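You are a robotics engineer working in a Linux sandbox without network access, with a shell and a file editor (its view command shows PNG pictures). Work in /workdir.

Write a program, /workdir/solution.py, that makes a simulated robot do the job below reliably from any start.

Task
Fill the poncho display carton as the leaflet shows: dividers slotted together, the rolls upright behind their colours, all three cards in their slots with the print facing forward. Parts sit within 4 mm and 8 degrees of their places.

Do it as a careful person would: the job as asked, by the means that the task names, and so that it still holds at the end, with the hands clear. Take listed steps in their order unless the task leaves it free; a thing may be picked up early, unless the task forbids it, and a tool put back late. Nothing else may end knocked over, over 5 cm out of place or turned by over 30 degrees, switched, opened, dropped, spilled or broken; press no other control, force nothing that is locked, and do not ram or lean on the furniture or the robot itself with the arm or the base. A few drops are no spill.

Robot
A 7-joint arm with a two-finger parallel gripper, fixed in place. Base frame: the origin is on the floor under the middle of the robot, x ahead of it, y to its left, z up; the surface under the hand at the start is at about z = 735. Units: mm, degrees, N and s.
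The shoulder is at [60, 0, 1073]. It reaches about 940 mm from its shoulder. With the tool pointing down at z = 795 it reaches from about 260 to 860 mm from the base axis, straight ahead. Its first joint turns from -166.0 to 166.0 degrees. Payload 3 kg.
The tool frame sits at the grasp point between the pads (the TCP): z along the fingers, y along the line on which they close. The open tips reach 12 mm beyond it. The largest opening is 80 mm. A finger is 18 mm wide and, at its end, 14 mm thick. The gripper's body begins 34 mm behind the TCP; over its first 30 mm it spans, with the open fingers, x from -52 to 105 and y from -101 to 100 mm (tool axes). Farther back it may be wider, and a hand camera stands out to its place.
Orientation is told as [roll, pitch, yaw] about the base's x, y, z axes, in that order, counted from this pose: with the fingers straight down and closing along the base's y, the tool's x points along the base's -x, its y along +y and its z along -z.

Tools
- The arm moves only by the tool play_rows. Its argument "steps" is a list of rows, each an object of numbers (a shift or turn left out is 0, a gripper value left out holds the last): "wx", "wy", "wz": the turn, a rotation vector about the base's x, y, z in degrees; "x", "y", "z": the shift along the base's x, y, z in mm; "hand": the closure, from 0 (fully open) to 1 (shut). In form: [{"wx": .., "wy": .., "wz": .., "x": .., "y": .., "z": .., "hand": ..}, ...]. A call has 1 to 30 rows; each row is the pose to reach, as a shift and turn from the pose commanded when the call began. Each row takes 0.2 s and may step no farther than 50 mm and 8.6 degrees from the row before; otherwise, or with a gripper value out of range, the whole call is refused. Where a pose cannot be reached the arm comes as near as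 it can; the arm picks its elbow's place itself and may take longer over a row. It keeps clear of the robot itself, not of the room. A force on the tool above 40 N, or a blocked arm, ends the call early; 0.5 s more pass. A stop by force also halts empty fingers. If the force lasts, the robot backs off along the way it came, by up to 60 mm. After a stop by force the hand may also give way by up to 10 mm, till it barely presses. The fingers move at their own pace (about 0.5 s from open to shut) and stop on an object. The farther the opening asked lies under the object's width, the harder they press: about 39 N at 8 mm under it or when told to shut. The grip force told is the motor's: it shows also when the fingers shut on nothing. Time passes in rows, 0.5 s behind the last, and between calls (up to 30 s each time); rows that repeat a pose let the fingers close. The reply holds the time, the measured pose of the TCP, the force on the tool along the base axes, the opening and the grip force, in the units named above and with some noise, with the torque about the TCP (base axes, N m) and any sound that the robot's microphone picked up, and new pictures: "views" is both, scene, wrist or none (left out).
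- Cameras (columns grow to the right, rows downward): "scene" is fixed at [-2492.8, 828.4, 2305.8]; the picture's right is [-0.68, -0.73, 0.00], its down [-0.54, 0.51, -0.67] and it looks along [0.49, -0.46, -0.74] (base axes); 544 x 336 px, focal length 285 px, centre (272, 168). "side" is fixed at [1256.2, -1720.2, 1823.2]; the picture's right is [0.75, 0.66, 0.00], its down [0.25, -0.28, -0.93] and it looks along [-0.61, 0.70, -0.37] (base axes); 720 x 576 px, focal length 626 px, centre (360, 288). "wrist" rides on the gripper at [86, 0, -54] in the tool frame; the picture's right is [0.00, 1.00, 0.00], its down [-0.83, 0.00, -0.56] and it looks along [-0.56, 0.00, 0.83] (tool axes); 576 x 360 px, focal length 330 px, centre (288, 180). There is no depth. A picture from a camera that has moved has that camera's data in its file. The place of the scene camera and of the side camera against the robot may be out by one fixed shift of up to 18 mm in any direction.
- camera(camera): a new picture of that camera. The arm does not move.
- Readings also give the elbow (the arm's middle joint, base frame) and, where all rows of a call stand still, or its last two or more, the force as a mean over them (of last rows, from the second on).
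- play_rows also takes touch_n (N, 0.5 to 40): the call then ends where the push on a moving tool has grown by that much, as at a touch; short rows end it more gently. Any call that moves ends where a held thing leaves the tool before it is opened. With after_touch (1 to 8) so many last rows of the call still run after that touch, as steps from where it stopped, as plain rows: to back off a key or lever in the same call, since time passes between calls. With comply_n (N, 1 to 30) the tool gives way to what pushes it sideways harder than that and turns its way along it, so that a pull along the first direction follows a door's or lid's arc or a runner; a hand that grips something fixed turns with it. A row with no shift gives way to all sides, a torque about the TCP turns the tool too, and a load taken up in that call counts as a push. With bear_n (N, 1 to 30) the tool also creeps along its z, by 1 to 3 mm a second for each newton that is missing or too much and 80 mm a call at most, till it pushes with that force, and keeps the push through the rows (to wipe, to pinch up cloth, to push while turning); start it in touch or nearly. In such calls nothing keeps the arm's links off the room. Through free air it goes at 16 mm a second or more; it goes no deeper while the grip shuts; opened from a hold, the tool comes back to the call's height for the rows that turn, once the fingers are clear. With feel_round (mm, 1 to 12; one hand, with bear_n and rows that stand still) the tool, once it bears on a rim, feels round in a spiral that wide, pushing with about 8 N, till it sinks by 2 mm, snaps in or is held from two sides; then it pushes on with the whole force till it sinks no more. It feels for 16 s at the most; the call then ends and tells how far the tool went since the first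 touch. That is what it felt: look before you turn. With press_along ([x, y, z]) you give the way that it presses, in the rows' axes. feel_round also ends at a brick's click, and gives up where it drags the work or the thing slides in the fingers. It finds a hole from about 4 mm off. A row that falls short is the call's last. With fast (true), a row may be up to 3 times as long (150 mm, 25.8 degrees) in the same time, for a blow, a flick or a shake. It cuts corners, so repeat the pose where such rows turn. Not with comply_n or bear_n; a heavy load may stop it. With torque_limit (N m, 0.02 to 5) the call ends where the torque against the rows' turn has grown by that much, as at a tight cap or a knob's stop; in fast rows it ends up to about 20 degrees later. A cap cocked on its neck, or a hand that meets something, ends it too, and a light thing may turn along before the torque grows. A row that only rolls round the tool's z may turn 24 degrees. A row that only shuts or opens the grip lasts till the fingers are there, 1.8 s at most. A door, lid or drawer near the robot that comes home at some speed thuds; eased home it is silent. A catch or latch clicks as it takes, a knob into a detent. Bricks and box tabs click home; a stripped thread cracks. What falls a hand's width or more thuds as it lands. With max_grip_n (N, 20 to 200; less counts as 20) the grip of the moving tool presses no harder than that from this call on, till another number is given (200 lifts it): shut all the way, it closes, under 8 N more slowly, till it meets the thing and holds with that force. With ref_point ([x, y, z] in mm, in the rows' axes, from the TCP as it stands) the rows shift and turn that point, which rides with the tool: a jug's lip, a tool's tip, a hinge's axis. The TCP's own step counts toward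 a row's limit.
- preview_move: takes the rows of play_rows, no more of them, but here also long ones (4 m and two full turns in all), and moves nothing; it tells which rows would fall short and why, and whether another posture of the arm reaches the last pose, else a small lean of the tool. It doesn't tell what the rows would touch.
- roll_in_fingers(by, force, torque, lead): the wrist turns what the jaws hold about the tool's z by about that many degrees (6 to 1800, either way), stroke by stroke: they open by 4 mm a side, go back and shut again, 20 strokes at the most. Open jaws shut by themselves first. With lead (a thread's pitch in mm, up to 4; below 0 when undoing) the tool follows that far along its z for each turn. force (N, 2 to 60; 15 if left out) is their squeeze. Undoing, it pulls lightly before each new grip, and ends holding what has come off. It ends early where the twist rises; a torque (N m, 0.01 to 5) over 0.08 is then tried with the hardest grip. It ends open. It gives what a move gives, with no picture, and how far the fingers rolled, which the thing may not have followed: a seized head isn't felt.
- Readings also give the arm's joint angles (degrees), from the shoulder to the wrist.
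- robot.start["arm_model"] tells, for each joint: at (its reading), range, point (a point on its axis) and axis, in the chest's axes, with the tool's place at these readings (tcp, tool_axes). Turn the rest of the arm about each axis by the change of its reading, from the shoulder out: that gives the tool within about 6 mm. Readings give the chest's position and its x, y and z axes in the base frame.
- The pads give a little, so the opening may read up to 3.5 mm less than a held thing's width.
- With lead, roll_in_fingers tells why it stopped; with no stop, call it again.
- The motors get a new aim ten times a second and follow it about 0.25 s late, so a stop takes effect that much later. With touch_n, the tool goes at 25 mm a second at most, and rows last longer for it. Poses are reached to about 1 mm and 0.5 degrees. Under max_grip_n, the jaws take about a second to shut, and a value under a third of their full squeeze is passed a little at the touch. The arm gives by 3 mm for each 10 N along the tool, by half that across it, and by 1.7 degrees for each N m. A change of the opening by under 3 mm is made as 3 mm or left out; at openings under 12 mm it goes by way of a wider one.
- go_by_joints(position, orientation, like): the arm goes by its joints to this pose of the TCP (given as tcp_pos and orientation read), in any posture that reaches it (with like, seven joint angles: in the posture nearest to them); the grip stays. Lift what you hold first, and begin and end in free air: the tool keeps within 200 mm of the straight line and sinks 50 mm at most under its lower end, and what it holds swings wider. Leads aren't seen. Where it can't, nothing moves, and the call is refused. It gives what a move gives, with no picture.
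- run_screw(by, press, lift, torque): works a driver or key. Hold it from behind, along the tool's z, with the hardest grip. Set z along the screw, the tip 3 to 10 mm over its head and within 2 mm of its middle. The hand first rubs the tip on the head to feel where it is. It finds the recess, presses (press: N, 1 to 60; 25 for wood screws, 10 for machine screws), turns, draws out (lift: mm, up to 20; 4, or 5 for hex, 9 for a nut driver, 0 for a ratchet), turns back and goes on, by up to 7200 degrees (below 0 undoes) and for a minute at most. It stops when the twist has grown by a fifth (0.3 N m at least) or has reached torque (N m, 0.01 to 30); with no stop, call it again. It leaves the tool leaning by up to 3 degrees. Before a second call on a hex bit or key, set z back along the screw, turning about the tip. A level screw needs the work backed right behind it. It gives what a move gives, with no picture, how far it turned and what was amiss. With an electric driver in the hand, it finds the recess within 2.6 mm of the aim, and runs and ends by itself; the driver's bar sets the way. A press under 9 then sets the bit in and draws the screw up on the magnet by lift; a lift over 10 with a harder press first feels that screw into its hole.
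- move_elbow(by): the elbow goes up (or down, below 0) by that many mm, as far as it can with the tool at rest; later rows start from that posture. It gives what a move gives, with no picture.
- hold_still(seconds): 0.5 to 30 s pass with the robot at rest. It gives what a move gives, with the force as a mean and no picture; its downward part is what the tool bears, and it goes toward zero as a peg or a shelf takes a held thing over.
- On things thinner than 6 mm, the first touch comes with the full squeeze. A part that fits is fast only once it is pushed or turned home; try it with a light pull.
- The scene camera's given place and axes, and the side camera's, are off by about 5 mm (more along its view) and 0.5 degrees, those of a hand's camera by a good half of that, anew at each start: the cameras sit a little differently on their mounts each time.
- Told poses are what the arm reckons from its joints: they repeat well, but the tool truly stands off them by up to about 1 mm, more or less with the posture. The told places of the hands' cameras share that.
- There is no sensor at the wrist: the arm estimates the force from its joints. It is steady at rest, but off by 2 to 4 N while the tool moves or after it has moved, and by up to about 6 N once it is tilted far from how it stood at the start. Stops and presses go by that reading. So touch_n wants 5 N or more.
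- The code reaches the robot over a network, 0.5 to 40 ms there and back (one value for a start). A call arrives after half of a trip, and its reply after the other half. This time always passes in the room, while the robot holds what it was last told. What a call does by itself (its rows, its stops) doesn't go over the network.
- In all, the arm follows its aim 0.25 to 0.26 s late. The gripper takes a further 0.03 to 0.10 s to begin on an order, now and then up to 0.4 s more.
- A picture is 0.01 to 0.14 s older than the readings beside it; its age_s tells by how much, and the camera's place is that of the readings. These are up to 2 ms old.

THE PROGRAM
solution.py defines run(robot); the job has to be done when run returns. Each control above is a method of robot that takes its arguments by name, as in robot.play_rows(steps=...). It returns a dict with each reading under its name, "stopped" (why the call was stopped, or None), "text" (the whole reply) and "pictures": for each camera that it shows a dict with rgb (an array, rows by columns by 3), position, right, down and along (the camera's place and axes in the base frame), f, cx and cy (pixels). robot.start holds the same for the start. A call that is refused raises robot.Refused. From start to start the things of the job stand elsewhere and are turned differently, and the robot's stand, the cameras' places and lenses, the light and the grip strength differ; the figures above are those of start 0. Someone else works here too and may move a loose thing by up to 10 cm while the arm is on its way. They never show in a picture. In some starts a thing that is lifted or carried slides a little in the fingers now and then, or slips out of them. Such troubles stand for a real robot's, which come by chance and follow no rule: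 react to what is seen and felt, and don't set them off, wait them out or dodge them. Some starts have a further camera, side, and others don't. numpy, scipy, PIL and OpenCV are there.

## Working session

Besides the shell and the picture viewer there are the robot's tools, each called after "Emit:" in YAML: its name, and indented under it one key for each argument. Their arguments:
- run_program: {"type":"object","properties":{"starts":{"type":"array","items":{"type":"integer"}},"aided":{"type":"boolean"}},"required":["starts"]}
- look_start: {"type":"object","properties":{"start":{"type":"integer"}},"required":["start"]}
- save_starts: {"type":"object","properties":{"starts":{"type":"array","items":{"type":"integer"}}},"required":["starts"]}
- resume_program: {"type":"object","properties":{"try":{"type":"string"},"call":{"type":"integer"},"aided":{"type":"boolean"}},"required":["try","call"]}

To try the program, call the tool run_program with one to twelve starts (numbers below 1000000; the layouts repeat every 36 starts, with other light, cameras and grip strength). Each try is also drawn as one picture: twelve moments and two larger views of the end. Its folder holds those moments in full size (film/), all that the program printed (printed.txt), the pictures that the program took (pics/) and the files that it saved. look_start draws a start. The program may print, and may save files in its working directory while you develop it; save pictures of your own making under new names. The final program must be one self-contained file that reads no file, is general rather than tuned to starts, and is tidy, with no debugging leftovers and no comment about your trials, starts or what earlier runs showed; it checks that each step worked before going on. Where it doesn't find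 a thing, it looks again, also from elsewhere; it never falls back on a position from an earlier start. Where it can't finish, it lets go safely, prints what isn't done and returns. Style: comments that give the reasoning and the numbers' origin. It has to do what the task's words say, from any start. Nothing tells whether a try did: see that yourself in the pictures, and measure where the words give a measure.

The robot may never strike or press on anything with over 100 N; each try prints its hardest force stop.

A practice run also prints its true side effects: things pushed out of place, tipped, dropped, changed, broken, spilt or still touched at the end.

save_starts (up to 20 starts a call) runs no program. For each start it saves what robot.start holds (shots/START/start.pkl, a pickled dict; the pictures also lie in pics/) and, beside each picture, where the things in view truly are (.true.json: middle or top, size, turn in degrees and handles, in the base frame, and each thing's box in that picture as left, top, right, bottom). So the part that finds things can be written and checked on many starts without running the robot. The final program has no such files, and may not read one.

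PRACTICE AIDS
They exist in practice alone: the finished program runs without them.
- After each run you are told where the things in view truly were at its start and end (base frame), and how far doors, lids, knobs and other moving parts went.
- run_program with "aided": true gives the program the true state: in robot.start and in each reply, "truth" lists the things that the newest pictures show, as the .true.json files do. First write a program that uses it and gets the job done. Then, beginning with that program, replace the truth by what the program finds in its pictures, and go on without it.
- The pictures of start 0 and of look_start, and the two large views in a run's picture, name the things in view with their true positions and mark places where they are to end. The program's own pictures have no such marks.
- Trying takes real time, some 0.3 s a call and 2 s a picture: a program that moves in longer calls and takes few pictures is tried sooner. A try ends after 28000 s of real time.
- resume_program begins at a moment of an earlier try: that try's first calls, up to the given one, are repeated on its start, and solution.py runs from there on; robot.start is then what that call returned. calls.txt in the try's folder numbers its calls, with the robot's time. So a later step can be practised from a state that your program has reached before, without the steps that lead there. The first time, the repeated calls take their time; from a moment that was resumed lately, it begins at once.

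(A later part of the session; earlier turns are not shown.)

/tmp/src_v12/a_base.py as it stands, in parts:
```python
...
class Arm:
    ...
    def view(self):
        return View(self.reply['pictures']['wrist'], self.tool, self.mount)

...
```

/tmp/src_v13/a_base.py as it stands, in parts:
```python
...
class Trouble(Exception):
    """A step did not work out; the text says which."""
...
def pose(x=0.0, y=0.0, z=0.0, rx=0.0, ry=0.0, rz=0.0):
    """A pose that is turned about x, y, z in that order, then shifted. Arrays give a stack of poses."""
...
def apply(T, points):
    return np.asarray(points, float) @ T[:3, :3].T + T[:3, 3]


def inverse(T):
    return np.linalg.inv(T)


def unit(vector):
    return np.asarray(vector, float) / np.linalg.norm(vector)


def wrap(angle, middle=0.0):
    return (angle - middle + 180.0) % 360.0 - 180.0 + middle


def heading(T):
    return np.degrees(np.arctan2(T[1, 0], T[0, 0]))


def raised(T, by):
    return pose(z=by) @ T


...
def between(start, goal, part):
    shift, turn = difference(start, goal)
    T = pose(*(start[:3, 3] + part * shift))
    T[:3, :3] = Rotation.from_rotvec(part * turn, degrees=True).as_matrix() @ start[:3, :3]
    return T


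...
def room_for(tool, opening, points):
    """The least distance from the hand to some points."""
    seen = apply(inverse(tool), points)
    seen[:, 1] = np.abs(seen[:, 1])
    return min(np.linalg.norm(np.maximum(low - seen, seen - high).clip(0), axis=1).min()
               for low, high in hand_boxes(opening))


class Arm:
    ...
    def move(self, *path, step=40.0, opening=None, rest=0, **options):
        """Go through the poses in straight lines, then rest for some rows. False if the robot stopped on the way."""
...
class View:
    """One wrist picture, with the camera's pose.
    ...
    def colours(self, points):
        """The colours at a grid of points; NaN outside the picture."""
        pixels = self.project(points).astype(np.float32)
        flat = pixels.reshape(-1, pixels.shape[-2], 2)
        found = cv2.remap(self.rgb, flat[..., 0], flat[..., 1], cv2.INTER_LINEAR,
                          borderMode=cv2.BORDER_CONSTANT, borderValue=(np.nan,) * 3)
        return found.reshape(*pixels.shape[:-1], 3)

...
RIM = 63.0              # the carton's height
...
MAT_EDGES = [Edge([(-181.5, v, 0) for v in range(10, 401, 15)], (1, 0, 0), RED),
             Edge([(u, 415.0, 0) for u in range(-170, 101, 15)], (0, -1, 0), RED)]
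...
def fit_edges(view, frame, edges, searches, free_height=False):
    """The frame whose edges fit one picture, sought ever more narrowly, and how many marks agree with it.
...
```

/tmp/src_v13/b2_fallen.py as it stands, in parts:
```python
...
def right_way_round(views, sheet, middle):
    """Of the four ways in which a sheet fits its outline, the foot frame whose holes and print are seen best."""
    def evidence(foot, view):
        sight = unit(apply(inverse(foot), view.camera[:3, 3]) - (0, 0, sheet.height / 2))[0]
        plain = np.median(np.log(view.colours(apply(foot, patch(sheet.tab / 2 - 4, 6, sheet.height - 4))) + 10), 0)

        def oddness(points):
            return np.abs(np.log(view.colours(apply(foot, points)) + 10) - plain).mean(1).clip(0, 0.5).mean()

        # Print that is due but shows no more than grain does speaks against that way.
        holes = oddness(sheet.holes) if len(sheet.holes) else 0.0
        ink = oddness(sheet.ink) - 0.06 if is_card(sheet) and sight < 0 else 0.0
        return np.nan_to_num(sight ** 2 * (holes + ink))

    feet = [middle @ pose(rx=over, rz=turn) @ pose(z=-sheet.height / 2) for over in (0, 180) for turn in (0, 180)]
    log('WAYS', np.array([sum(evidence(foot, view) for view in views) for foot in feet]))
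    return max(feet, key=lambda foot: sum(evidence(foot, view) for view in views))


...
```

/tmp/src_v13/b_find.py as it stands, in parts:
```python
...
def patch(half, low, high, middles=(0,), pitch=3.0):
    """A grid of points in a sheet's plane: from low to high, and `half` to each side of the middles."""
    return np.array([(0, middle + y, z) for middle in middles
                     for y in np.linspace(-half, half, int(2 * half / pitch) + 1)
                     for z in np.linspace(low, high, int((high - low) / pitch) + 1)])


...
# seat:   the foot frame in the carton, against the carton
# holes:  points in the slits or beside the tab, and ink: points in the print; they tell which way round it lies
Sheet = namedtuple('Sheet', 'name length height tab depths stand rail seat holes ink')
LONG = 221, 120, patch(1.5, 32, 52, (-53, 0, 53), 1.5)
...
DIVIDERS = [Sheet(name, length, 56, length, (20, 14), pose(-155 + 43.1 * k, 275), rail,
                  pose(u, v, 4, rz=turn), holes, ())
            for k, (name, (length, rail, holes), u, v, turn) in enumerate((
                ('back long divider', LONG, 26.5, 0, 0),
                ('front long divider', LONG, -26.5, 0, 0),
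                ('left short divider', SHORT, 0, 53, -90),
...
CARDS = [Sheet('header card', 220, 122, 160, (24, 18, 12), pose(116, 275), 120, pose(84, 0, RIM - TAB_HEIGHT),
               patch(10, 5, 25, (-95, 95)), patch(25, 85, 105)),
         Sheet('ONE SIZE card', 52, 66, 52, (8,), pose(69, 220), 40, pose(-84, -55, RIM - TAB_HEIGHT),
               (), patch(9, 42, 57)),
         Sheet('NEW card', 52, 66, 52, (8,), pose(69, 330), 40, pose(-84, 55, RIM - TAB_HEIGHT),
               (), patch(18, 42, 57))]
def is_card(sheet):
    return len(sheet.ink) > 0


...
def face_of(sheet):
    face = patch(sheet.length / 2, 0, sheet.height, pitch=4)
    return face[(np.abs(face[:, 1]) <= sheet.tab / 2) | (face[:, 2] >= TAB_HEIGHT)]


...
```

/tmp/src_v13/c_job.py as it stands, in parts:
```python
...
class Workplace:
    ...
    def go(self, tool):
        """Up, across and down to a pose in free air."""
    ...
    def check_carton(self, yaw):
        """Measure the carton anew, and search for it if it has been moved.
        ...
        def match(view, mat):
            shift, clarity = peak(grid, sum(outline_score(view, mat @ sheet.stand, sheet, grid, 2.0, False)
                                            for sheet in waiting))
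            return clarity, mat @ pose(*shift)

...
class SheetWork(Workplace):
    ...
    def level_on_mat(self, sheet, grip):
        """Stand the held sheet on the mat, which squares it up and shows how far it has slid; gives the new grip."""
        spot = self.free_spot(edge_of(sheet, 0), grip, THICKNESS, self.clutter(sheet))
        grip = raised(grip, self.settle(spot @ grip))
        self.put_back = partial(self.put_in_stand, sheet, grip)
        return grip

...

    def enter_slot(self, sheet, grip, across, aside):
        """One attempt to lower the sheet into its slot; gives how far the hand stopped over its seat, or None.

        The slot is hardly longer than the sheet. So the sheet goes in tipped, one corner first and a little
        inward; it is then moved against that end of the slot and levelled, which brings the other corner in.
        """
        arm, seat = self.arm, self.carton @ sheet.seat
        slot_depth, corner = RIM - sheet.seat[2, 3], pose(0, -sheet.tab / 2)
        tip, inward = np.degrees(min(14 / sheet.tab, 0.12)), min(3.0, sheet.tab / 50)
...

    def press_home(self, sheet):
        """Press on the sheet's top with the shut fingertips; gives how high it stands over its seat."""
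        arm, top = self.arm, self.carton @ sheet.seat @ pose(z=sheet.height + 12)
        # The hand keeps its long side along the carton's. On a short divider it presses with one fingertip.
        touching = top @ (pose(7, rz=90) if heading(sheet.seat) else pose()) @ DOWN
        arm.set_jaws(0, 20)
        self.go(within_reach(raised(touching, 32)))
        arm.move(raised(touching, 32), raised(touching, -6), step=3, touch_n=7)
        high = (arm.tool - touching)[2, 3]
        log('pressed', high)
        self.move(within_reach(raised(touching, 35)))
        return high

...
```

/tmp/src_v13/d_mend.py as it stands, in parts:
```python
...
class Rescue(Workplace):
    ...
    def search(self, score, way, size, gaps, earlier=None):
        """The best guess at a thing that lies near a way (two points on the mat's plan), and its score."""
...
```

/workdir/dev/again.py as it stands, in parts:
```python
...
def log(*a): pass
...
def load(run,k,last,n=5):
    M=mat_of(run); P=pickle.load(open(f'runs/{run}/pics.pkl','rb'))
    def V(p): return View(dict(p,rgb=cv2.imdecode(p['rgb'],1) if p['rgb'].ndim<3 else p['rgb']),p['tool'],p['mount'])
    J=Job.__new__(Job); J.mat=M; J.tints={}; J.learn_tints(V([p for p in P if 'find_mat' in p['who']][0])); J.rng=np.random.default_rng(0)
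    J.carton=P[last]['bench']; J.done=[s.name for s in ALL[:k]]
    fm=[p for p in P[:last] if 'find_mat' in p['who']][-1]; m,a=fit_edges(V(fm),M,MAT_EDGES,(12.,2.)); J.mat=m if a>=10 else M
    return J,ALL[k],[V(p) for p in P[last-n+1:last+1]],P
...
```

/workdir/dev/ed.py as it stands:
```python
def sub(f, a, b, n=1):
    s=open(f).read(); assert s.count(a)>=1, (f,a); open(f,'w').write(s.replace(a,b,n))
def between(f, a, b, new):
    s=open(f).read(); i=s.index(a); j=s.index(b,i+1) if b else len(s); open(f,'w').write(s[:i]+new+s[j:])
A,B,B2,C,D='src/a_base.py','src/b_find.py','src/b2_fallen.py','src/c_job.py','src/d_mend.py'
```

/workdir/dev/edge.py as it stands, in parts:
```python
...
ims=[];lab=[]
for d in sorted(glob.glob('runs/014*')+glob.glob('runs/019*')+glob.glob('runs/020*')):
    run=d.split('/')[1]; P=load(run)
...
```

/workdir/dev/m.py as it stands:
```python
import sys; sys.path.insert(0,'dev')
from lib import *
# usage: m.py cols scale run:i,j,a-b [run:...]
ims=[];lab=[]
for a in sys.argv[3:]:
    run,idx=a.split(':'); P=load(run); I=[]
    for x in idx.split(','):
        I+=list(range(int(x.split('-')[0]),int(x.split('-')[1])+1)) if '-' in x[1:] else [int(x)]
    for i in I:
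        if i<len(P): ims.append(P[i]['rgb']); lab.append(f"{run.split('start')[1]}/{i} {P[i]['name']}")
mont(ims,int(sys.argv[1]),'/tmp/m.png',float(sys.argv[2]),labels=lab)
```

View /tmp/m.png

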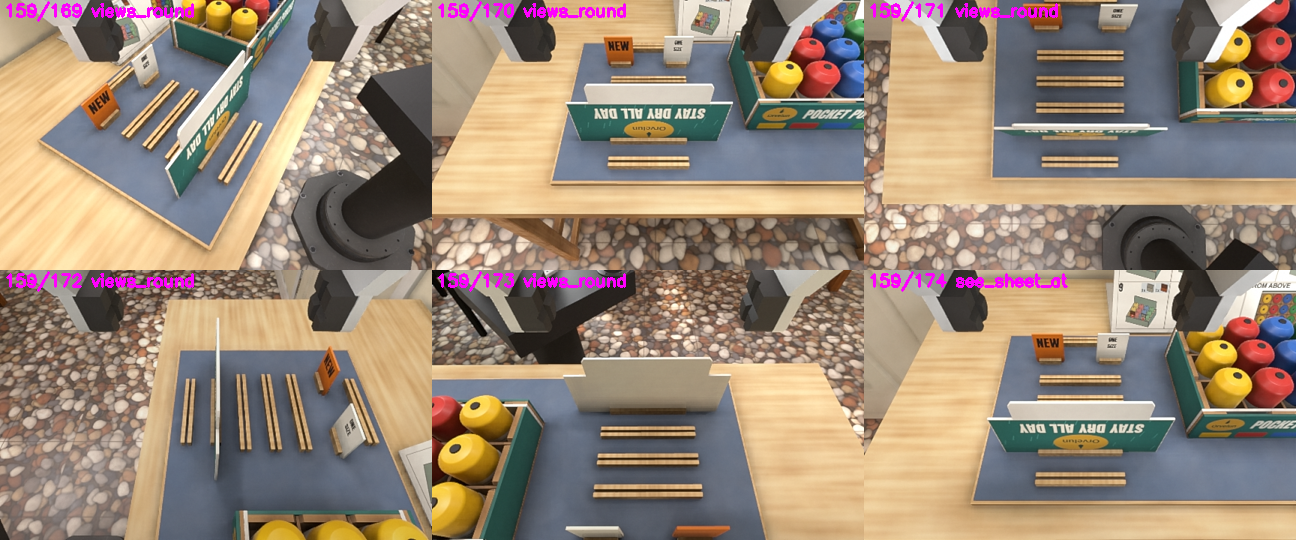

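```bash
cd /workdir && cat > /tmp/st.py <<'EOF'
import glob,re,collections
tot=collections.Counter()
for d in sorted(glob.glob('runs/0[1-3]*')):
    if int(d[5:8])<13: continue
    try: L=open(d+'/log.txt').read().split('\n')
    except: continue
    seq=collections.OrderedDict()
    for l in L:
        if l.startswith('## seated'):
            w=l.split(); n=[float(x) for x in re.findall(r'-?\d+\.?\d*',l.split(w[2])[1])]
            seq.setdefault(w[2],[]).append((n,'True' in l))
    for k,v in seq.items():
        kind=k if 'card' in k else k.split('_')[1]
        tot[kind,'n']+=1; tot[kind,'first']+=v[0][1]
        if not v[0][1]: print(d[5:].replace('_start','/'),k[:9],' '.join(f"{n[0]:.1f}{'+' if ok else ':'}({n[-3]:.1f},{n[-2]:.1f},{n[-1]:.0f})" for n,ok in v[:5]))
print(dict(tot))
EOF
python3 /tmp/st.py; cat dev/again.py dev/lib.py | head -70
```

```text
# again.py run k lastpic [u v] : redo the sheet search on the 5 pictures ending at lastpic
import sys,time,os; sys.path.insert(0,'dev')
from lib import *
exec(''.join(open('src/'+f).read() for f in ('a_base.py','b_find.py','b2_fallen.py','c_job.py','d_mend.py')))
def log(*a): pass
np.set_printoptions(precision=2,suppress=True)
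NEAR=eval(os.environ.get('NEAR','None'))
ALL=DIVIDERS+CARDS
def load(run,k,last,n=5):
    M=mat_of(run); P=pickle.load(open(f'runs/{run}/pics.pkl','rb'))
    def V(p): return View(dict(p,rgb=cv2.imdecode(p['rgb'],1) if p['rgb'].ndim<3 else p['rgb']),p['tool'],p['mount'])
    J=Job.__new__(Job); J.mat=M; J.tints={}; J.learn_tints(V([p for p in P if 'find_mat' in p['who']][0])); J.rng=np.random.default_rng(0)
    J.carton=P[last]['bench']; J.done=[s.name for s in ALL[:k]]
    fm=[p for p in P[:last] if 'find_mat' in p['who']][-1]; m,a=fit_edges(V(fm),M,MAT_EDGES,(12.,2.)); J.mat=m if a>=10 else M
    return J,ALL[k],[V(p) for p in P[last-n+1:last+1]],P
if __name__=='__main__':
  for a in sys.argv[1:]:
    run,k,last=a.split(':'); J,sheet,views,P=load('032_start'+run if len(run)==3 else run,int(k),int(last))
    panels = np.array([apply(foot, np.array([(0, -1, 0), (0, 1, 0), (0, 1, 2), (0, -1, 2)]) * (0, length, height) / 2) for foot, length, height in J.panels(sheet)])
    tints = [J.tints[sheet.name] * k for k in (1, 1.2)] + [J.tints['ONE SIZE card']] * ('card' in sheet.name)
    g,s=J.search(J.sheet_judge(sheet,views,J.mat@pose(*NEAR) if NEAR else None),((-112,275),)*2,(sheet.length,sheet.height),(10,7,5,4,3,2.2,1.6,1.2))
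    T=inverse(J.mat)@g
    tr=[(apply(inverse(J.mat),o['centre']).round(1),o['tilt']) for p in P[int(last)-4:int(last)+1] for o in p['truth'] or [] if sorted(o['size'])[2]==66 and np.linalg.norm(apply(inverse(J.mat),o['centre'])[:2]-(-112,275))<60]
    print(a,T[:3,3],T[:3,1],T[:3,0],round(s,2),in_stand(sheet,inverse(spare_stand(sheet))@T@pose(z=-sheet.height/2)),flush=True)
import sys,pickle,json,time,glob; sys.path.insert(0,'src'); sys.path.insert(0,'dev')
import numpy as np,cv2
from mont import mont
np.set_printoptions(precision=2,suppress=True,linewidth=170)
def load(run): return pickle.load(open(f'runs/{run}/pics.pkl','rb'))
def load(run):
    P=pickle.load(open(f'runs/{run}/pics.pkl','rb'))
    for p in P:
        if p['rgb'].ndim<3: p['rgb']=cv2.imdecode(p['rgb'],1)
    return P
def mat_of(run):
    import re
    for l in open(f'runs/{run}/log.txt'):
        if l.startswith('## MAT'): return np.array(eval(l[7:])).reshape(4,4)Traceback (most recent call last):
  File "/tmp/st.py", line 13, in <module>
    kind=k if 'card' in k else k.split('_')[1]
                               ~~~~~~~~~~~~^^^
IndexError: list index out of range
```

```bash
cd /workdir && grep -h "^## seated" runs/013*/log.txt | head -2; sed -i 's/int(d\[5:8\])<13/int(d[5:8])<14/' /tmp/st.py; python3 /tmp/st.py 2>&1 | cut -c1-160
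```

```text
## seated long divider -6 True -0.00 [-1.2, -2.1, -0.2]
## seated long divider -6 True -0.10 [1.4, -2.3, 3.1]
014/36 NEW_card 0.0:(0.5,1.1,34) 0.0+(0.2,-1.2,14)
014/39 ONE_SIZE_ 0.0:(0.1,1.3,34) 0.0:(0.6,0.8,34) -0.6+(-0.4,-1.4,14)
014/39 NEW_card 0.0:(1.6,-0.1,33) 0.0:(0.1,0.8,34) -0.6+(0.1,-1.2,25)
014/43 ONE_SIZE_ 0.0:(0.0,0.8,30) 0.0+(0.7,-1.0,16)
014/45 header_ca 0.0:(0.8,-0.3,16) 0.0:(-0.3,2.9,36) -0.6:(-0.2,2.2,37) 0.6+(0.8,-1.6,0)
014/49 ONE_SIZE_ 0.0:(0.1,-0.2,16) 0.0+(0.0,-1.1,15)
014/49 NEW_card 0.0:(1.3,0.8,33) 0.0:(0.8,0.7,34) -0.6+(0.2,-0.5,18)
015/104 middle_sh 0.0:(0.5,0.0,51) 0.0+(0.0,-1.0,-0)
015/105 middle_sh 0.0:(-0.7,2.6,70)
020/124 left_shor 0.0:(0.3,3.1,66) 0.0+(0.7,-0.4,0)
021/134 back_long 0.0:(0.5,-1.6,57) 0.0+(0.9,-0.1,0)
031/140 header_ca 0.0:(0.8,1.8,37) 0.0+(0.6,-0.5,1)
031/140 NEW_card 0.0:(0.5,1.5,33) 0.0+(0.6,-1.2,15)
032/151 NEW_card 0.0:(0.5,0.8,33) 0.0:(1.5,1.0,33) -0.6+(-0.1,-1.7,16)
033/155 header_ca 0.0:(-0.1,1.9,37) 0.0+(0.7,-0.7,1)
033/157 header_ca 0.0:(0.4,0.8,38) 0.0:(0.5,1.9,37) -0.6:(-0.1,0.8,37) 0.6+(0.9,0.6,1)
033/157 ONE_SIZE_ 0.0:(0.2,0.8,34) 0.0+(0.1,-1.1,15)
033/157 NEW_card 0.0:(0.4,0.4,39) 0.0:(0.5,1.1,34) -0.6:(-0.3,-1.1,34) 0.6:(1.2,1.7,25) 0.0:(0.2,-1.6,34)
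033/159 header_ca 0.0:(0.1,2.4,38) 0.0:(0.4,2.1,37) -0.6:(0.3,-1.0,28) 0.6:(1.4,4.0,37) 0.0:(0.2,-2.2,31)
{('long', 'n'): 156, ('long', 'first'): 155, ('short', 'n'): 148, ('short', 'first'): 145, ('header_card', 'n'): 29, ('header_card', 'first'): 24, ('ONE_SIZE_ca
```

```bash
cd /workdir && cat > /tmp/st2.py <<'EOF'
import glob,re,pickle,numpy as np
exec(''.join(open('src/'+f).read() for f in ('a_base.py','b_find.py')))
S={s.name.replace(' ','_'):s for s in DIVIDERS+CARDS}
rows=[]
for d in sorted(glob.glob('runs/014*')+glob.glob('runs/03[12]*')):
    try: L=open(d+'/log.txt').read().split('\n'); P=pickle.load(open(d+'/pics.pkl','rb'))
    except: continue
    pic=None
    for l in L:
        if 'PIC' in l: pic=int(l.split()[-1])
        if l.startswith('## seated') and 'card' in l:
            w=l.split(); n=[float(x) for x in re.findall(r'-?\d+\.?\d*',l.split(w[2])[1])]
            p=P[pic]; s=S[w[2]]
            T=inverse(p['bench']@s.seat)@p['tool']
            y=T[:3,1]; foot=np.array([0,-s.tab/2,65.])
            x=T[0,3]-(y[1]*(foot[1]-T[1,3])+y[2]*(foot[2]-T[2,3]))/y[0]
            rows.append((w[2][:3],n[0],T[0,3]-n[0],x-n[0],'True' in l,n[-3]-n[0],n[-1]))
for k in ('hea','ONE','NEW'):
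    R=[r for r in rows if r[0]==k]
    print(k,'ok  hover',np.round(sorted(r[3]+r[1] for r in R if r[4]),1))
    print(k,'ok  end  ',np.round(sorted(r[5]+r[1] for r in R if r[4]),1))
    print(k,'miss',[(round(float(r[3]+r[1]),1),round(r[5]+r[1],1)) for r in R if not r[4] and r[6]>32])
EOF
python3 /tmp/st2.py
```

```text
hea ok  hover [-0.9 -0.5 -0.3 -0.2 -0.2 -0.2 -0.2 -0.2 -0.2 -0.1 -0.1 -0.1 -0.1 -0.
 -0.   0.1  0.1  0.1  0.2  0.2  0.3  0.6]
hea ok  end   [-0.3  0.2  0.4  0.4  0.4  0.5  0.6  0.6  0.6  0.6  0.6  0.6  0.7  0.7
  0.8  0.8  0.8  0.8  0.9  1.   1.   1.1]
hea miss [(-0.5, -0.3), (-0.6, -0.2), (0.6, 0.8)]
ONE ok  hover [-1.1 -0.6 -0.5 -0.5 -0.5 -0.2 -0.1 -0.1 -0.1  0.1  0.2  0.2  0.3]
ONE ok  end   [-0.4 -0.2 -0.1 -0.   0.   0.   0.2  0.3  0.4  0.5  0.5  0.6  0.7]
ONE miss [(-0.2, 0.1), (0.6, 0.6)]
NEW ok  hover [-1.3 -1.  -0.8 -0.6 -0.5 -0.3 -0.2 -0.2 -0.2 -0.1 -0.   0. ]
NEW ok  end   [-0.3 -0.3 -0.3 -0.1  0.1  0.1  0.2  0.2  0.2  0.2  0.6  0.6]
NEW miss [(0.3, 0.5), (0.7, 1.6), (-0.4, 0.1), (-0.3, 1.3), (-0.6, 0.8), (0.1, 0.5), (0.2, 0.5), (0.4, 1.5)]
```

```bash
cd /workdir && cat dev/rollp.py; grep -n "^## \(FOUND\|PUSH\)" runs/033_start158/log.txt | cut -c1-200; python3 dev/m.py 3 0.75 033_start158:92,93,94,134,135,136
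```

```text
import sys,time; sys.path.insert(0,'dev')
from lib import *
exec(''.join(open('src/'+f).read() for f in ('a_base.py','b_find.py','b2_fallen.py','c_job.py','d_mend.py')))
last=[None]
def log(*a): last[0]=a
cases=[(615,11,(13,-156,23),(1,0,0)),(615,11,(13,-139,23),(1,0,0)),(715,11,(13,-139,23),(-1,0,0)),(642,0,(-19,-76,81),(.85,-.1,-.5)),(642,9,(-18,-89,81),(1,.1,-.2)),(642,10,(135,68,23),(-.1,-1,0)),(667,3,(-53,-80,54),(0,0,1)),(667,10,(0,-27,54),(0,0,1)),(667,5,(0,-27,54),(0,0,-1)),
(567,11,(-115,0,23),(0,1,0)),(715,11,(-115,0,23),(0,1,0)),(567,11,(-140,-250,23),(1,0,0)),(567,11,(-140,-250,23),(-1,0,0)),(715,11,(100,-350,23),(-1,0,0)),(715,11,(100,-350,23),(1,0,0)),(715,11,(100,-350,23),(0,-1,0)),(715,11,(0,-170,23),(0,1,0)),(615,11,(0,-170,23),(0,-1,0)),(615,11,(-202,-200,12),(0,-1,0)),(615,11,(140,-250,23),(0,-1,0)),(642,3,(-19,-76,81),(.85,-.1,-.5)),(642,6,(-19,-76,81),(.85,-.1,-.5)),(642,9,(-19,-76,81),(.85,-.1,-.5))]
for n,(r,k,c,z) in enumerate(cases):
    if len(sys.argv)>1 and str(n) not in sys.argv: continue
    M=pose(rz=45)@pose(r,0,746)
    J=Job.__new__(Job); J.mat=J.carton=M; J.travel=260; J.tried=[]; J.arm=type('A',(),{'unreached':[]}); J.done=[o.name for o in DIVIDERS+[q for q in CELLS if np.hypot(q.place[0]-c[0],q.place[1]-c[1])>5][:k]]
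    J.rolls=[Roll('red',apply(M,(-143+82*i,v,0)),0) for i in range(4) for v in (-190,-272,-354)][k+1:]
    z=unit(z); x=unit(np.cross(z,(.01,.02,1))); T=pose(*c); T[:3,:3]=np.c_[x,np.cross(z,x),z]; foot=M@T@pose(z=-50)
    out=[]; t=time.time()
    for step in range(4):
        J.fallen=[foot]; out.append(apply(inverse(M)@foot,(0,0,50)).round())
        if J.plan_raising(foot,J.clutter(foot)): out+=last[0]; break
        p=J.plan_push(J.nudges(foot),apply(foot,ROLL_OUTLINE),J.clutter(foot))
        if p is None: out.append('STUCK'); break
        out.append('>%.0f,%.0f z%.0f>'%(*last[0][6][:2],last[0][3][2])); foot=p[2]
    print(n,r,z,*out,round(time.time()-t),flush=True)
464:## FOUND [ 166.48 -248.72   18.15] [-0.67  0.74  0.08] [0.67 0.54 0.51] 0.18
475:## FOUND [ 166.25 -248.57   18.33] [-0.66  0.74  0.08] [-0.4  -0.27 -0.88] 0.27
536:## FOUND [ 166.34 -248.58   18.76] [-0.67  0.74  0.07] [0.25 0.13 0.96] 0.18
547:## FOUND [ 165.49 -248.03   18.63] [-0.65  0.75  0.09] [-0.38 -0.42  0.83] 0.27
557:## PUSH 108.28 -7.00 [ 193.56 -239.18   54.72] [ 0.31  0.04 -0.95] [-0.61  0.77 -0.17] [-22.66 -19.66   0.  ] [ 179.25 -302.05] [0.66 0.51 0.56]
563:## PUSHING False -2.09
567:## PUSHED [3.7  1.3  9.71]
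610:## FOUND [ 167.33 -248.84   18.29] [-0.67  0.74  0.07] [ 0.72  0.67 -0.18] 0.18
621:## FOUND [ 166.71 -248.9    18.12] [-0.67  0.74  0.07] [-0.73 -0.67  0.1 ] 0.27
631:## PUSH 114.47 -6.50 [ 187.19 -230.42   52.04] [ 0.19  0.17 -0.97] [-0.67  0.74  0.  ] [-22.27 -20.1    0.  ] [ 181.56 -302.67] [0.12 0.01 0.99]
637:## PUSHING False 0.09
641:## PUSHED [ 0.34 -0.8   5.99]
684:## FOUND [ 172.79 -247.75   14.  ] [-0.73  0.68  0.01] [-0.1  -0.09 -0.99] 0.17
695:## FOUND [ 172.06 -247.61   14.18] [-0.71  0.7   0.04] [0.06 0.   1.  ] 0.26
```

View /tmp/m.png

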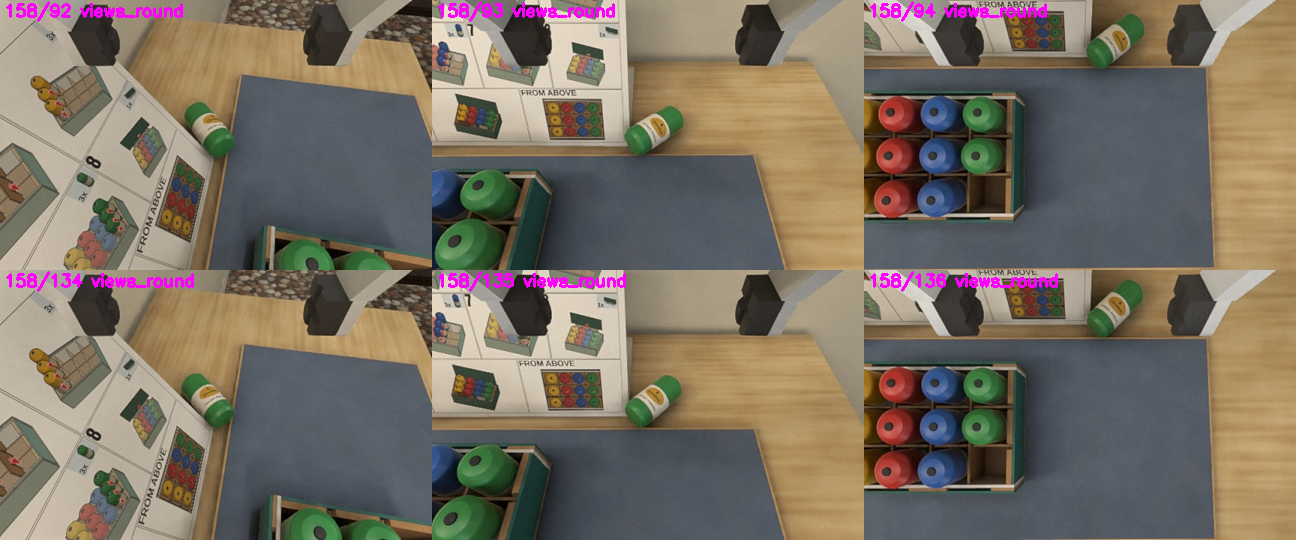

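```bash
cd /workdir && cat > /tmp/sl.py <<'EOF'
import glob,re
n=0; grips=0; starts=set()
for d in sorted(glob.glob('runs/0[0-3]*')):
    if int(d[5:8])<10: continue
    try: L=open(d+'/log.txt').read().split('\n')
    except: continue
    calls=[l for l in L if re.match(r'\d+ t=',l)]
    g=0;out=[]
    for i,l in enumerate(calls):
        if 'grasp' in l: g+=1; last=l; t0=float(re.search(r't=(\S+)',l)[1]); w=float(re.search(r' w=(\S+)',l)[1])
        if 'left the tool' in l and 'drop' not in l.split()[2]:
            t=float(re.search(r't=(\S+)',l)[1]); p=[float(x) for x in re.search(r'p=.(.*?)]',l)[1].split()]
            out.append(f"{'roll' if w>20 else 'sheet'}#{g} dt={t-t0:.1f} {l.split()[2].split('/')[-1]} ({p[0]:.0f},{p[1]:.0f},{p[2]:.0f})")
    grips+=g
    if out: print(d[5:].replace('_start','/'),g,'; '.join(out)); n+=len(out)
print(n,grips)
EOF
python3 /tmp/sl.py; sed -n '/^159\|^16[0-3] /p' runs/033_start157/log.txt | cut -c1-170; grep -A9 "^## roll " runs/033_start156/log.txt | sed -n 1,18p | cut -c1-150
```

```text
159 t=316.8 fit_rolls/fit_roll/take_roll  p=[-136.72 -352.44  119.71] F=[0.4, -0.6, 1.1] w=59.7 g=0.0 q3=0.9
160 t=319.0 fit_rolls/fit_roll/take_roll {'touch_n': 8} p=[-136.65 -352.23   77.81] F=[1.2, -1.5, 1.3] w=59.7 g=0.1 q3=1.0
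161 t=320.3 fit_rolls/fit_roll/take_roll/grasp/set_jaws {'max_grip_n': 25} p=[-136.58 -352.3    77.91] F=[1.0, -1.2, 1.2] w=44.9 g=23.2 q3=1.0
162 t=321.5 fit_rolls/fit_roll/take_roll  p=[-136.72 -352.16  107.81] F=[0.5, 0.8, -1.4] w=29.2 g=0.0 q3=1.2 STOP: stopped in row 3: the held thing left the tool; the com
163 t=322.4 fit_rolls/recover/empty_hand/set_jaws {'max_grip_n': 200} p=[-136.44 -352.02  107.71] F=[-0.5, 0.5, -0.1] w=39.0 g=0.0 q3=1.2
## roll yellow 0 [-0.1 -0.1  0. ]
141 t=282.8 fit_rolls/fit_roll/take_roll  p=[-130.61 -172.46  119.78] F=[-0.3, 1.0, 1.4] w=60.0 g=0.0 q3=-0.4
142 t=285.0 fit_rolls/fit_roll/take_roll {'touch_n': 8} p=[-130.4  -172.81   78.08] F=[1.1, 0.5, 2.7] w=60.0 g=0.1 q3=-0.1
143 t=286.4 fit_rolls/fit_roll/take_roll/grasp/set_jaws {'max_grip_n': 25} p=[-130.75 -172.74   78.08] F=[0.2, 0.3, 0.2] w=45.2 g=26.4 q3=0.0
144 t=287.5 fit_rolls/fit_roll/take_roll  p=[-130.61 -173.03  107.98] F=[0.1, -0.6, -1.3] w=45.2 g=25.3 q3=0.2
145 t=288.8 fit_rolls/fit_roll/check_carton/look_at/go  p=[-130.61 -173.17  229.78] F=[0.6, -0.3, -0.7] w=45.2 g=26.1 q3=0.8
146 t=290.8 fit_rolls/fit_roll/check_carton/look_at/go/swing  p=[-58.59 -59.15 256.78] F=[0.1, -1.2, -0.9] w=45.2 g=26.0 q3=1.5
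147 t=292.4 fit_rolls/fit_roll/check_carton/look_at/look  p=[-58.45 -58.3  257.48] F=[0.1, -0.5, -1.2] w=45.2 g=26.1 q3=1.6 PIC 25
## track 19 [-0.76 -0.71] -0.26
148 t=294.8 fit_rolls/fit_roll  p=[ 52.96  79.59 159.68] F=[-0.7, -0.7, 0.4] w=45.2 g=25.0 q3=6.7
--
## roll yellow 0 [ 0.09 -0.81  0.  ]
157 t=310.5 fit_rolls/fit_roll/take_roll  p=[-140.35 -353.74  120.18] F=[0.3, 0.5, 1.7] w=60.2 g=0.1 q3=-3.0
158 t=312.7 fit_rolls/fit_roll/take_roll {'touch_n': 8} p=[-140.13 -353.81   78.28] F=[0.8, 0.4, 0.6] w=60.2 g=0.0 q3=-2.4
159 t=314.1 fit_rolls/fit_roll/take_roll/grasp/set_jaws {'max_grip_n': 25} p=[-140.06 -353.88   77.98] F=[-0.4, 0.0, 0.4] w=45.2 g=25.6 q3=-2.5
160 t=315.2 fit_rolls/fit_roll/take_roll  p=[-140.13 -353.67  108.18] F=[-0.2, 0.6, -1.9] w=45.2 g=26.0 q3=-2.6
161 t=316.5 fit_rolls/fit_roll/check_carton/look_at/go  p=[-140.84 -353.81  230.58] F=[1.3, 1.5, -1.0] w=45.0 g=25.5 q3=-2.2
162 t=318.9 fit_rolls/fit_roll/check_carton/look_at/go/swing  p=[-58.21 -59.19 257.68] F=[0.2, 0.0, -0.4] w=45.0 g=25.8 q3=4.4Traceback (most recent call last):
  File "/tmp/sl.py", line 13, in <module>
    out.append(f"{'roll' if w>20 else 'sheet'}#{g} dt={t-t0:.1f} {l.split()[2].split('/')[-1]} ({p[0]:.0f},{p[1]:.0f},{p[2]:.0f})")
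                            ^
NameError: name 'w' is not defined
```

```bash
cd /workdir && sed -i "s/if 'grasp' in l: g+=1/if 'set_jaws' in l and float(re.search(r' g=(\\\\S+)',l)[1])>15 and float(re.search(r' w=(\\\\S+)',l)[1])>1 or 'grasp' in l: g+=1/; s/^n=0;/w=t0=0; n=0;/" /tmp/sl.py && python3 /tmp/sl.py | cut -c1-220
```

```text
012/5 17 roll#8 dt=2.2 go (24,-270,196)
013/3 19 roll#8 dt=1.8 go (24,-280,112)
014/39 21 roll#17 dt=1.3 take_roll (100,-354,108)
014/55 4 sheet#4 dt=6.0 swing (-21,175,259)
014/56 17 roll#15 dt=2.5 go (-57,-271,230)
014/63 5 sheet#5 dt=3.2 take_sheet (2,277,75)
016/104 2 sheet#2 dt=22.7 let_go (-154,275,92)
019/110 2 sheet#2 dt=6.3 swing (1,-65,258)
020/124 27 roll#16 dt=1.7 go (-146,-279,116)
020/127 4 sheet#4 dt=16.2 swing (-83,107,331)
021/132 6 sheet#4 dt=63.8 look (-75,14,77)
023/128 14 sheet#11 dt=139.3 swing (-149,-50,249)
023/133 11 sheet#8 dt=11.2 go (-74,257,273); sheet#11 dt=9.1 swing (-74,297,337)
028/128 8 sheet#6 dt=291.0 swing (-143,-48,250)
028/130 28 sheet#4 dt=8.8 swing (-77,254,321)
031/139 20 roll#19 dt=2.4 go (103,-367,226)
031/144 21 roll#21 dt=1.4 tidy_rolls (35,6,175)
032/146 27 sheet#4 dt=5.9 swing (-22,192,259); sheet#5 dt=81.7 go (-97,225,282); roll#18 dt=2.6 go (13,-176,187)
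032/147 27 sheet#4 dt=5.9 swing (-23,171,261)
032/150 18 roll#7 dt=2.5 go (-143,-354,218); sheet#15 dt=5.7 swing (-121,231,245)
033/157 22 roll#7 dt=1.2 take_roll (-137,-352,108); roll#16 dt=1.1 take_roll (-55,-270,109)
033/158 19 roll#8 dt=3.2 swing (26,-264,233); roll#17 dt=2.3 go (106,-190,195); roll#18 dt=2.5 go (106,-189,254)
033/159 23 sheet#5 dt=5.0 swing (-2,204,259); sheet#20 dt=157.5 swing (-80,-64,278)
31 1374
```

```bash
cd /workdir && python3 - <<'EOF'
exec(open('dev/ed.py').read())
between(C, '    def enter_slot(', '    def press_home(', '''    def enter_slot(self, sheet, grip, aside):
        """One attempt to lower the sheet into its slot; gives how far the hand stopped over its seat, or None.

        The slot is hardly longer than the sheet. So the sheet goes in tipped, one corner first and a little
        inward; it is then moved against that end of the slot and levelled, which brings the other corner in.
        """
        arm, seat = self.arm, self.carton @ sheet.seat @ pose(0, aside)
        slot_depth, corner = RIM - sheet.seat[2, 3], pose(0, -sheet.tab / 2)
        tip, inward = np.degrees(min(14 / sheet.tab, 0.12)), min(3.0, sheet.tab / 50)

        def at(across, along, height, tip=0.0):
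            return (seat @ pose(across, along, slot_depth) @ corner @ pose(rx=tip) @ inverse(corner)
                    @ pose(z=height) @ grip)

        # A tilted hand may come near the rim or the rolls before the sheet is home; it stops short of them.
        seated, obstacles = at(0, -0.7, -slot_depth), self.obstacles()
        lowest = next((up for up in range(-6, 24) if room_for(raised(seated, up), 14, obstacles) > 2), 24)
        deepest, hover = lowest - slot_depth, 35
        self.go(at(0, inward, 60, tip))
        # A corner that lands on the rim is lifted a little and tried beside, in steps of the slot's play.
        for across in (0, -0.6, 0.6, 0, -1.2, 1.2, -0.6, 0.6, -1.8, 1.8):
            self.move(at(across, inward, hover, tip), rest=2)
            entered = arm.move(at(across, inward, -4, tip), at(across, -1.5, -4, tip),
                               at(across, -1.0, max(-16, deepest), tip), at(across, -0.7, max(-22, deepest)),
                               step=3, touch_n=8)
            log('tap', across, entered, apply(inverse(seat) @ arm.tool @ inverse(grip), (0, 0, 0)), (arm.tool - at(across, inward, 0, tip))[2, 3])
            if entered or abs((arm.tool - at(across, inward, 0, tip))[2, 3]) > 2:
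                break
            hover = 6
        if entered and deepest < -22:
            arm.move(at(across, -0.7, deepest), step=4, touch_n=9)
        short = (arm.tool - seated)[2, 3]
        log('seated', sheet.name.replace(' ', '_'), across, lowest, entered, short, apply(inverse(seat) @ arm.tool @ inverse(grip), (0, 0, 0)))
        if entered and short < max(lowest + 3, 12):     # it may have slid down in the fingers by that much
            return short
        log('MISSED')
        self.move(raised(arm.aim, slot_depth + 30 - short), step=8)
        return None

    def insert_sheet(self, sheet, grip, side):
        """Lower the held sheet into its slot; gives how far the hand stopped over its seat.

        A miss means that the sheet has slid in the fingers or has met the slot's end. So it is squared up, the
        carton is measured again, and from the third attempt on the aim is varied along the slot.
        """
        for aside in (0, 0, 1.5, -1.5, 2.5, -2.5, 4, -4):
            self.check_carton(wrap(side + heading(sheet.seat), 45))
            short = self.enter_slot(sheet, grip, aside)
            if short is not None:
                return short
            grip = self.level_on_mat(sheet, grip)
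        raise Trouble(f'the {sheet.name} does not go into its slot')

''')
sub(B, "patch(10, 5, 25, (-95, 95)), patch(25, 85, 105)),", "patch(10, 5, 25, (-95, 95)), patch(15, 14, 27, (-55, 55))),")
sub(B, "# holes:  points in the slits or beside the tab, and ink: points in the print; they tell which way round it lies", "# holes:  points in the slits or beside the tab; they tell which way up it is\n# marks:  points that stand out on its front: the lettering, or the header's white tab under its green print")
sub(B, "seat holes ink')", "seat holes marks')")
sub(B, "len(sheet.ink) > 0", "len(sheet.marks) > 0")
sub(B2, "# Print that is due but shows no more than grain does speaks against that way.", "# Marks that are due but show no more than grain does speak against that way.")
sub(B2, "ink = oddness(sheet.ink) - 0.06", "marks = oddness(sheet.marks) - 0.06")
sub(B2, "(holes + ink)", "(holes + marks)")
sub(B2, "whose holes and print are seen best", "whose holes and marks are seen best")
EOF
grep -n "\.ink\|ink " src/*.py | grep -v sink
cat > /tmp/w.py <<'EOF'
import sys; sys.path.insert(0,'dev')
from lib import *
import re
exec(''.join(open('src/'+f).read() for f in ('a_base.py','b_find.py','b2_fallen.py','c_job.py','d_mend.py')))
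def log(*a): print('   ',*a)
def V(p): return View(p,p['tool'],p['mount'])
for run in sys.argv[1:]:
    P=load(run); L=open(f'runs/{run}/log.txt').read().split('\n'); pic=0; hdr=False; n=0
    for i,l in enumerate(L):
        if 'PIC' in l: pic=int(l.split()[-1])
        if l.startswith('## grip') or l.startswith('## sheet') or 'DROPPING' in l: hdr='header' in l
        if l.startswith('## WAYS') and hdr and n<6:
            n+=1
            x=[float(x) for x in re.findall(r'-?\d+\.?\d*(?:e-?\d+)?',L[i-1])]
            fm=[p for p in P[:pic] if 'find_mat' in p['who']]
            M,a=fit_edges(V(fm[0]),P[pic]['bench'] if 0 else fm[0]['bench'],MAT_EDGES,(12.,2.)); M,a=fit_edges(V(fm[-1]),M,MAT_EDGES,(12.,2.))
            y=unit(x[3:6]); X=unit(np.cross(y,np.cross(x[6:9],y))); T=pose(*x[:3]); T[:3,:3]=np.c_[X,y,np.cross(X,y)]
            k=pic
            while 'views_round' in P[k-1]['who'] and pic-k<14: k-=1
            print(run,pic,T[:3,3],'z',T[:3,2],'x',T[:3,0],l[3:])
            f=inverse(M)@right_way_round([V(p) for p in P[k:pic+1]],CARDS[0],M@T); print('    -> z',f[:3,2],'x',f[:3,0])
EOF
python3 /tmp/w.py 033_start159; python3 dev/m.py 3 0.6 033_start159:139,140,146,149,163,164
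```

```text
033_start159 142 [-93.81 -61.99  60.24] z [ 0.26 -0.01  0.97] x [ 0.97  0.01 -0.26] WAYS [0.78 0.63 0.76 0.65]
    WAYS [0.87 0.73 0.79 0.63]
    -> z [ 0.26 -0.01  0.97] x [ 0.97  0.01 -0.26]
033_start159 149 [-111.58  272.3    59.67] z [-0.    0.01  1.  ] x [1. 0. 0.] WAYS [0.31 0.19 0.35 0.26]
    WAYS [0.34 0.28 0.39 0.21]
    -> z [-0.   -0.01 -1.  ] x [ 1. -0.  0.]
033_start159 166 [  0.47 274.94  40.78] z [ 0.   -1.   -0.01] x [ 0.36  0.01 -0.93] WAYS [3.8  2.62 5.23 3.32]
    WAYS [4.7  2.61 5.8  3.32]
    -> z [-0.    1.    0.01] x [ 0.36  0.01 -0.93]
033_start159 173 [-110.58  274.66   60.4 ] z [-0.02  0.01 -1.  ] x [-1.   -0.01  0.02] WAYS [0.3  0.36 0.35 0.53]
    WAYS [0.24 0.44 0.43 0.59]
    -> z [ 0.02 -0.01  1.  ] x [ 1.    0.01 -0.02]
033_start159 187 [-110.27  273.45   60.91] z [-0.02  0.01 -1.  ] x [-1.   -0.    0.02] WAYS [0.49 0.52 0.57 0.68]
    WAYS [0.55 0.61 0.66 0.73]
    -> z [ 0.02 -0.01  1.  ] x [ 1.    0.   -0.02]
033_start159 201 [-110.43  273.21   60.86] z [-0.02  0.   -1.  ] x [ 1.   -0.   -0.02] WAYS [0.52 0.48 0.69 0.58]
    WAYS [0.61 0.55 0.73 0.65]
    -> z [0.02 0.   1.  ] x [ 1.    0.   -0.02]
```

View /tmp/m.png

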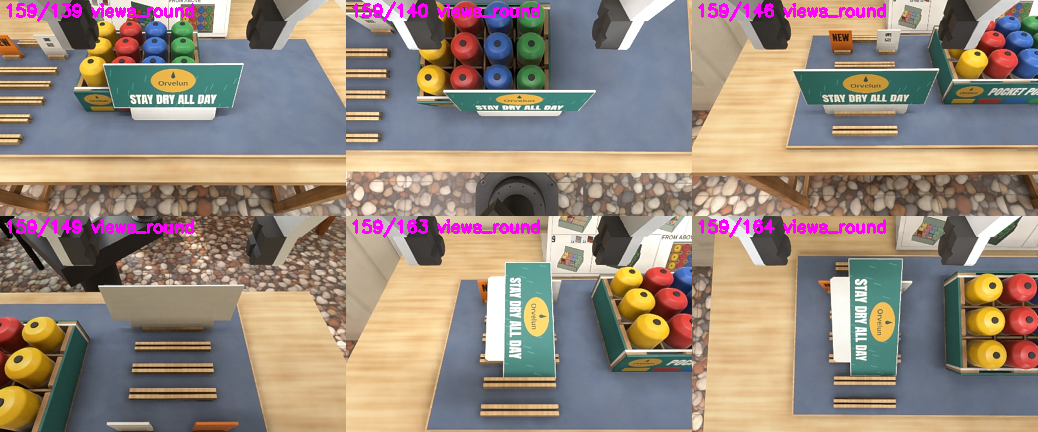

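```bash
cd /workdir && python3 - <<'EOF'
exec(open('dev/ed.py').read())
sub(B2, "plain = np.median(np.log(view.colours(apply(foot, patch(sheet.tab / 2 - 4, 6, sheet.height - 4))) + 10), 0)", "plain = np.median(np.log(view.colours(apply(foot, face_of(sheet))) + 10), 0)")
EOF
python3 /tmp/w.py 033_start159; grep -l "DROPPING header" runs/*/log.txt
```

```text
033_start159 142 [-93.81 -61.99  60.24] z [ 0.26 -0.01  0.97] x [ 0.97  0.01 -0.26] WAYS [0.78 0.63 0.76 0.65]
    WAYS [0.83 0.61 0.47 0.46]
    -> z [ 0.26 -0.01  0.97] x [ 0.97  0.01 -0.26]
033_start159 149 [-111.58  272.3    59.67] z [-0.    0.01  1.  ] x [1. 0. 0.] WAYS [0.31 0.19 0.35 0.26]
    WAYS [0.38 0.25 0.28 0.16]
    -> z [0.   0.01 1.  ] x [ 1. -0.  0.]
033_start159 166 [  0.47 274.94  40.78] z [ 0.   -1.   -0.01] x [ 0.36  0.01 -0.93] WAYS [3.8  2.62 5.23 3.32]
    WAYS [5.85 2.38 2.64 1.77]
    -> z [ 0.   -1.   -0.01] x [ 0.36  0.01 -0.93]
033_start159 173 [-110.58  274.66   60.4 ] z [-0.02  0.01 -1.  ] x [-1.   -0.01  0.02] WAYS [0.3  0.36 0.35 0.53]
    WAYS [0.22 0.46 0.43 0.57]
    -> z [ 0.02 -0.01  1.  ] x [ 1.    0.01 -0.02]
033_start159 187 [-110.27  273.45   60.91] z [-0.02  0.01 -1.  ] x [-1.   -0.    0.02] WAYS [0.49 0.52 0.57 0.68]
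    WAYS [0.53 0.63 0.64 0.71]
    -> z [ 0.02 -0.01  1.  ] x [ 1.    0.   -0.02]
033_start159 201 [-110.43  273.21   60.86] z [-0.02  0.   -1.  ] x [ 1.   -0.   -0.02] WAYS [0.52 0.48 0.69 0.58]
    WAYS [0.62 0.53 0.71 0.64]
    -> z [0.02 0.   1.  ] x [ 1.    0.   -0.02]
runs/015_start102/log.txt
runs/015_start104/log.txt
runs/019_start111/log.txt
runs/019_start112/log.txt
runs/019_start113/log.txt
runs/019_start114/log.txt
runs/019_start115/log.txt
runs/019_start116/log.txt
runs/019_start117/log.txt
runs/019_start118/log.txt
runs/019_start119/log.txt
runs/020_start120/log.txt
runs/020_start124/log.txt
runs/031_start140/log.txt
runs/031_start145/log.txt
```

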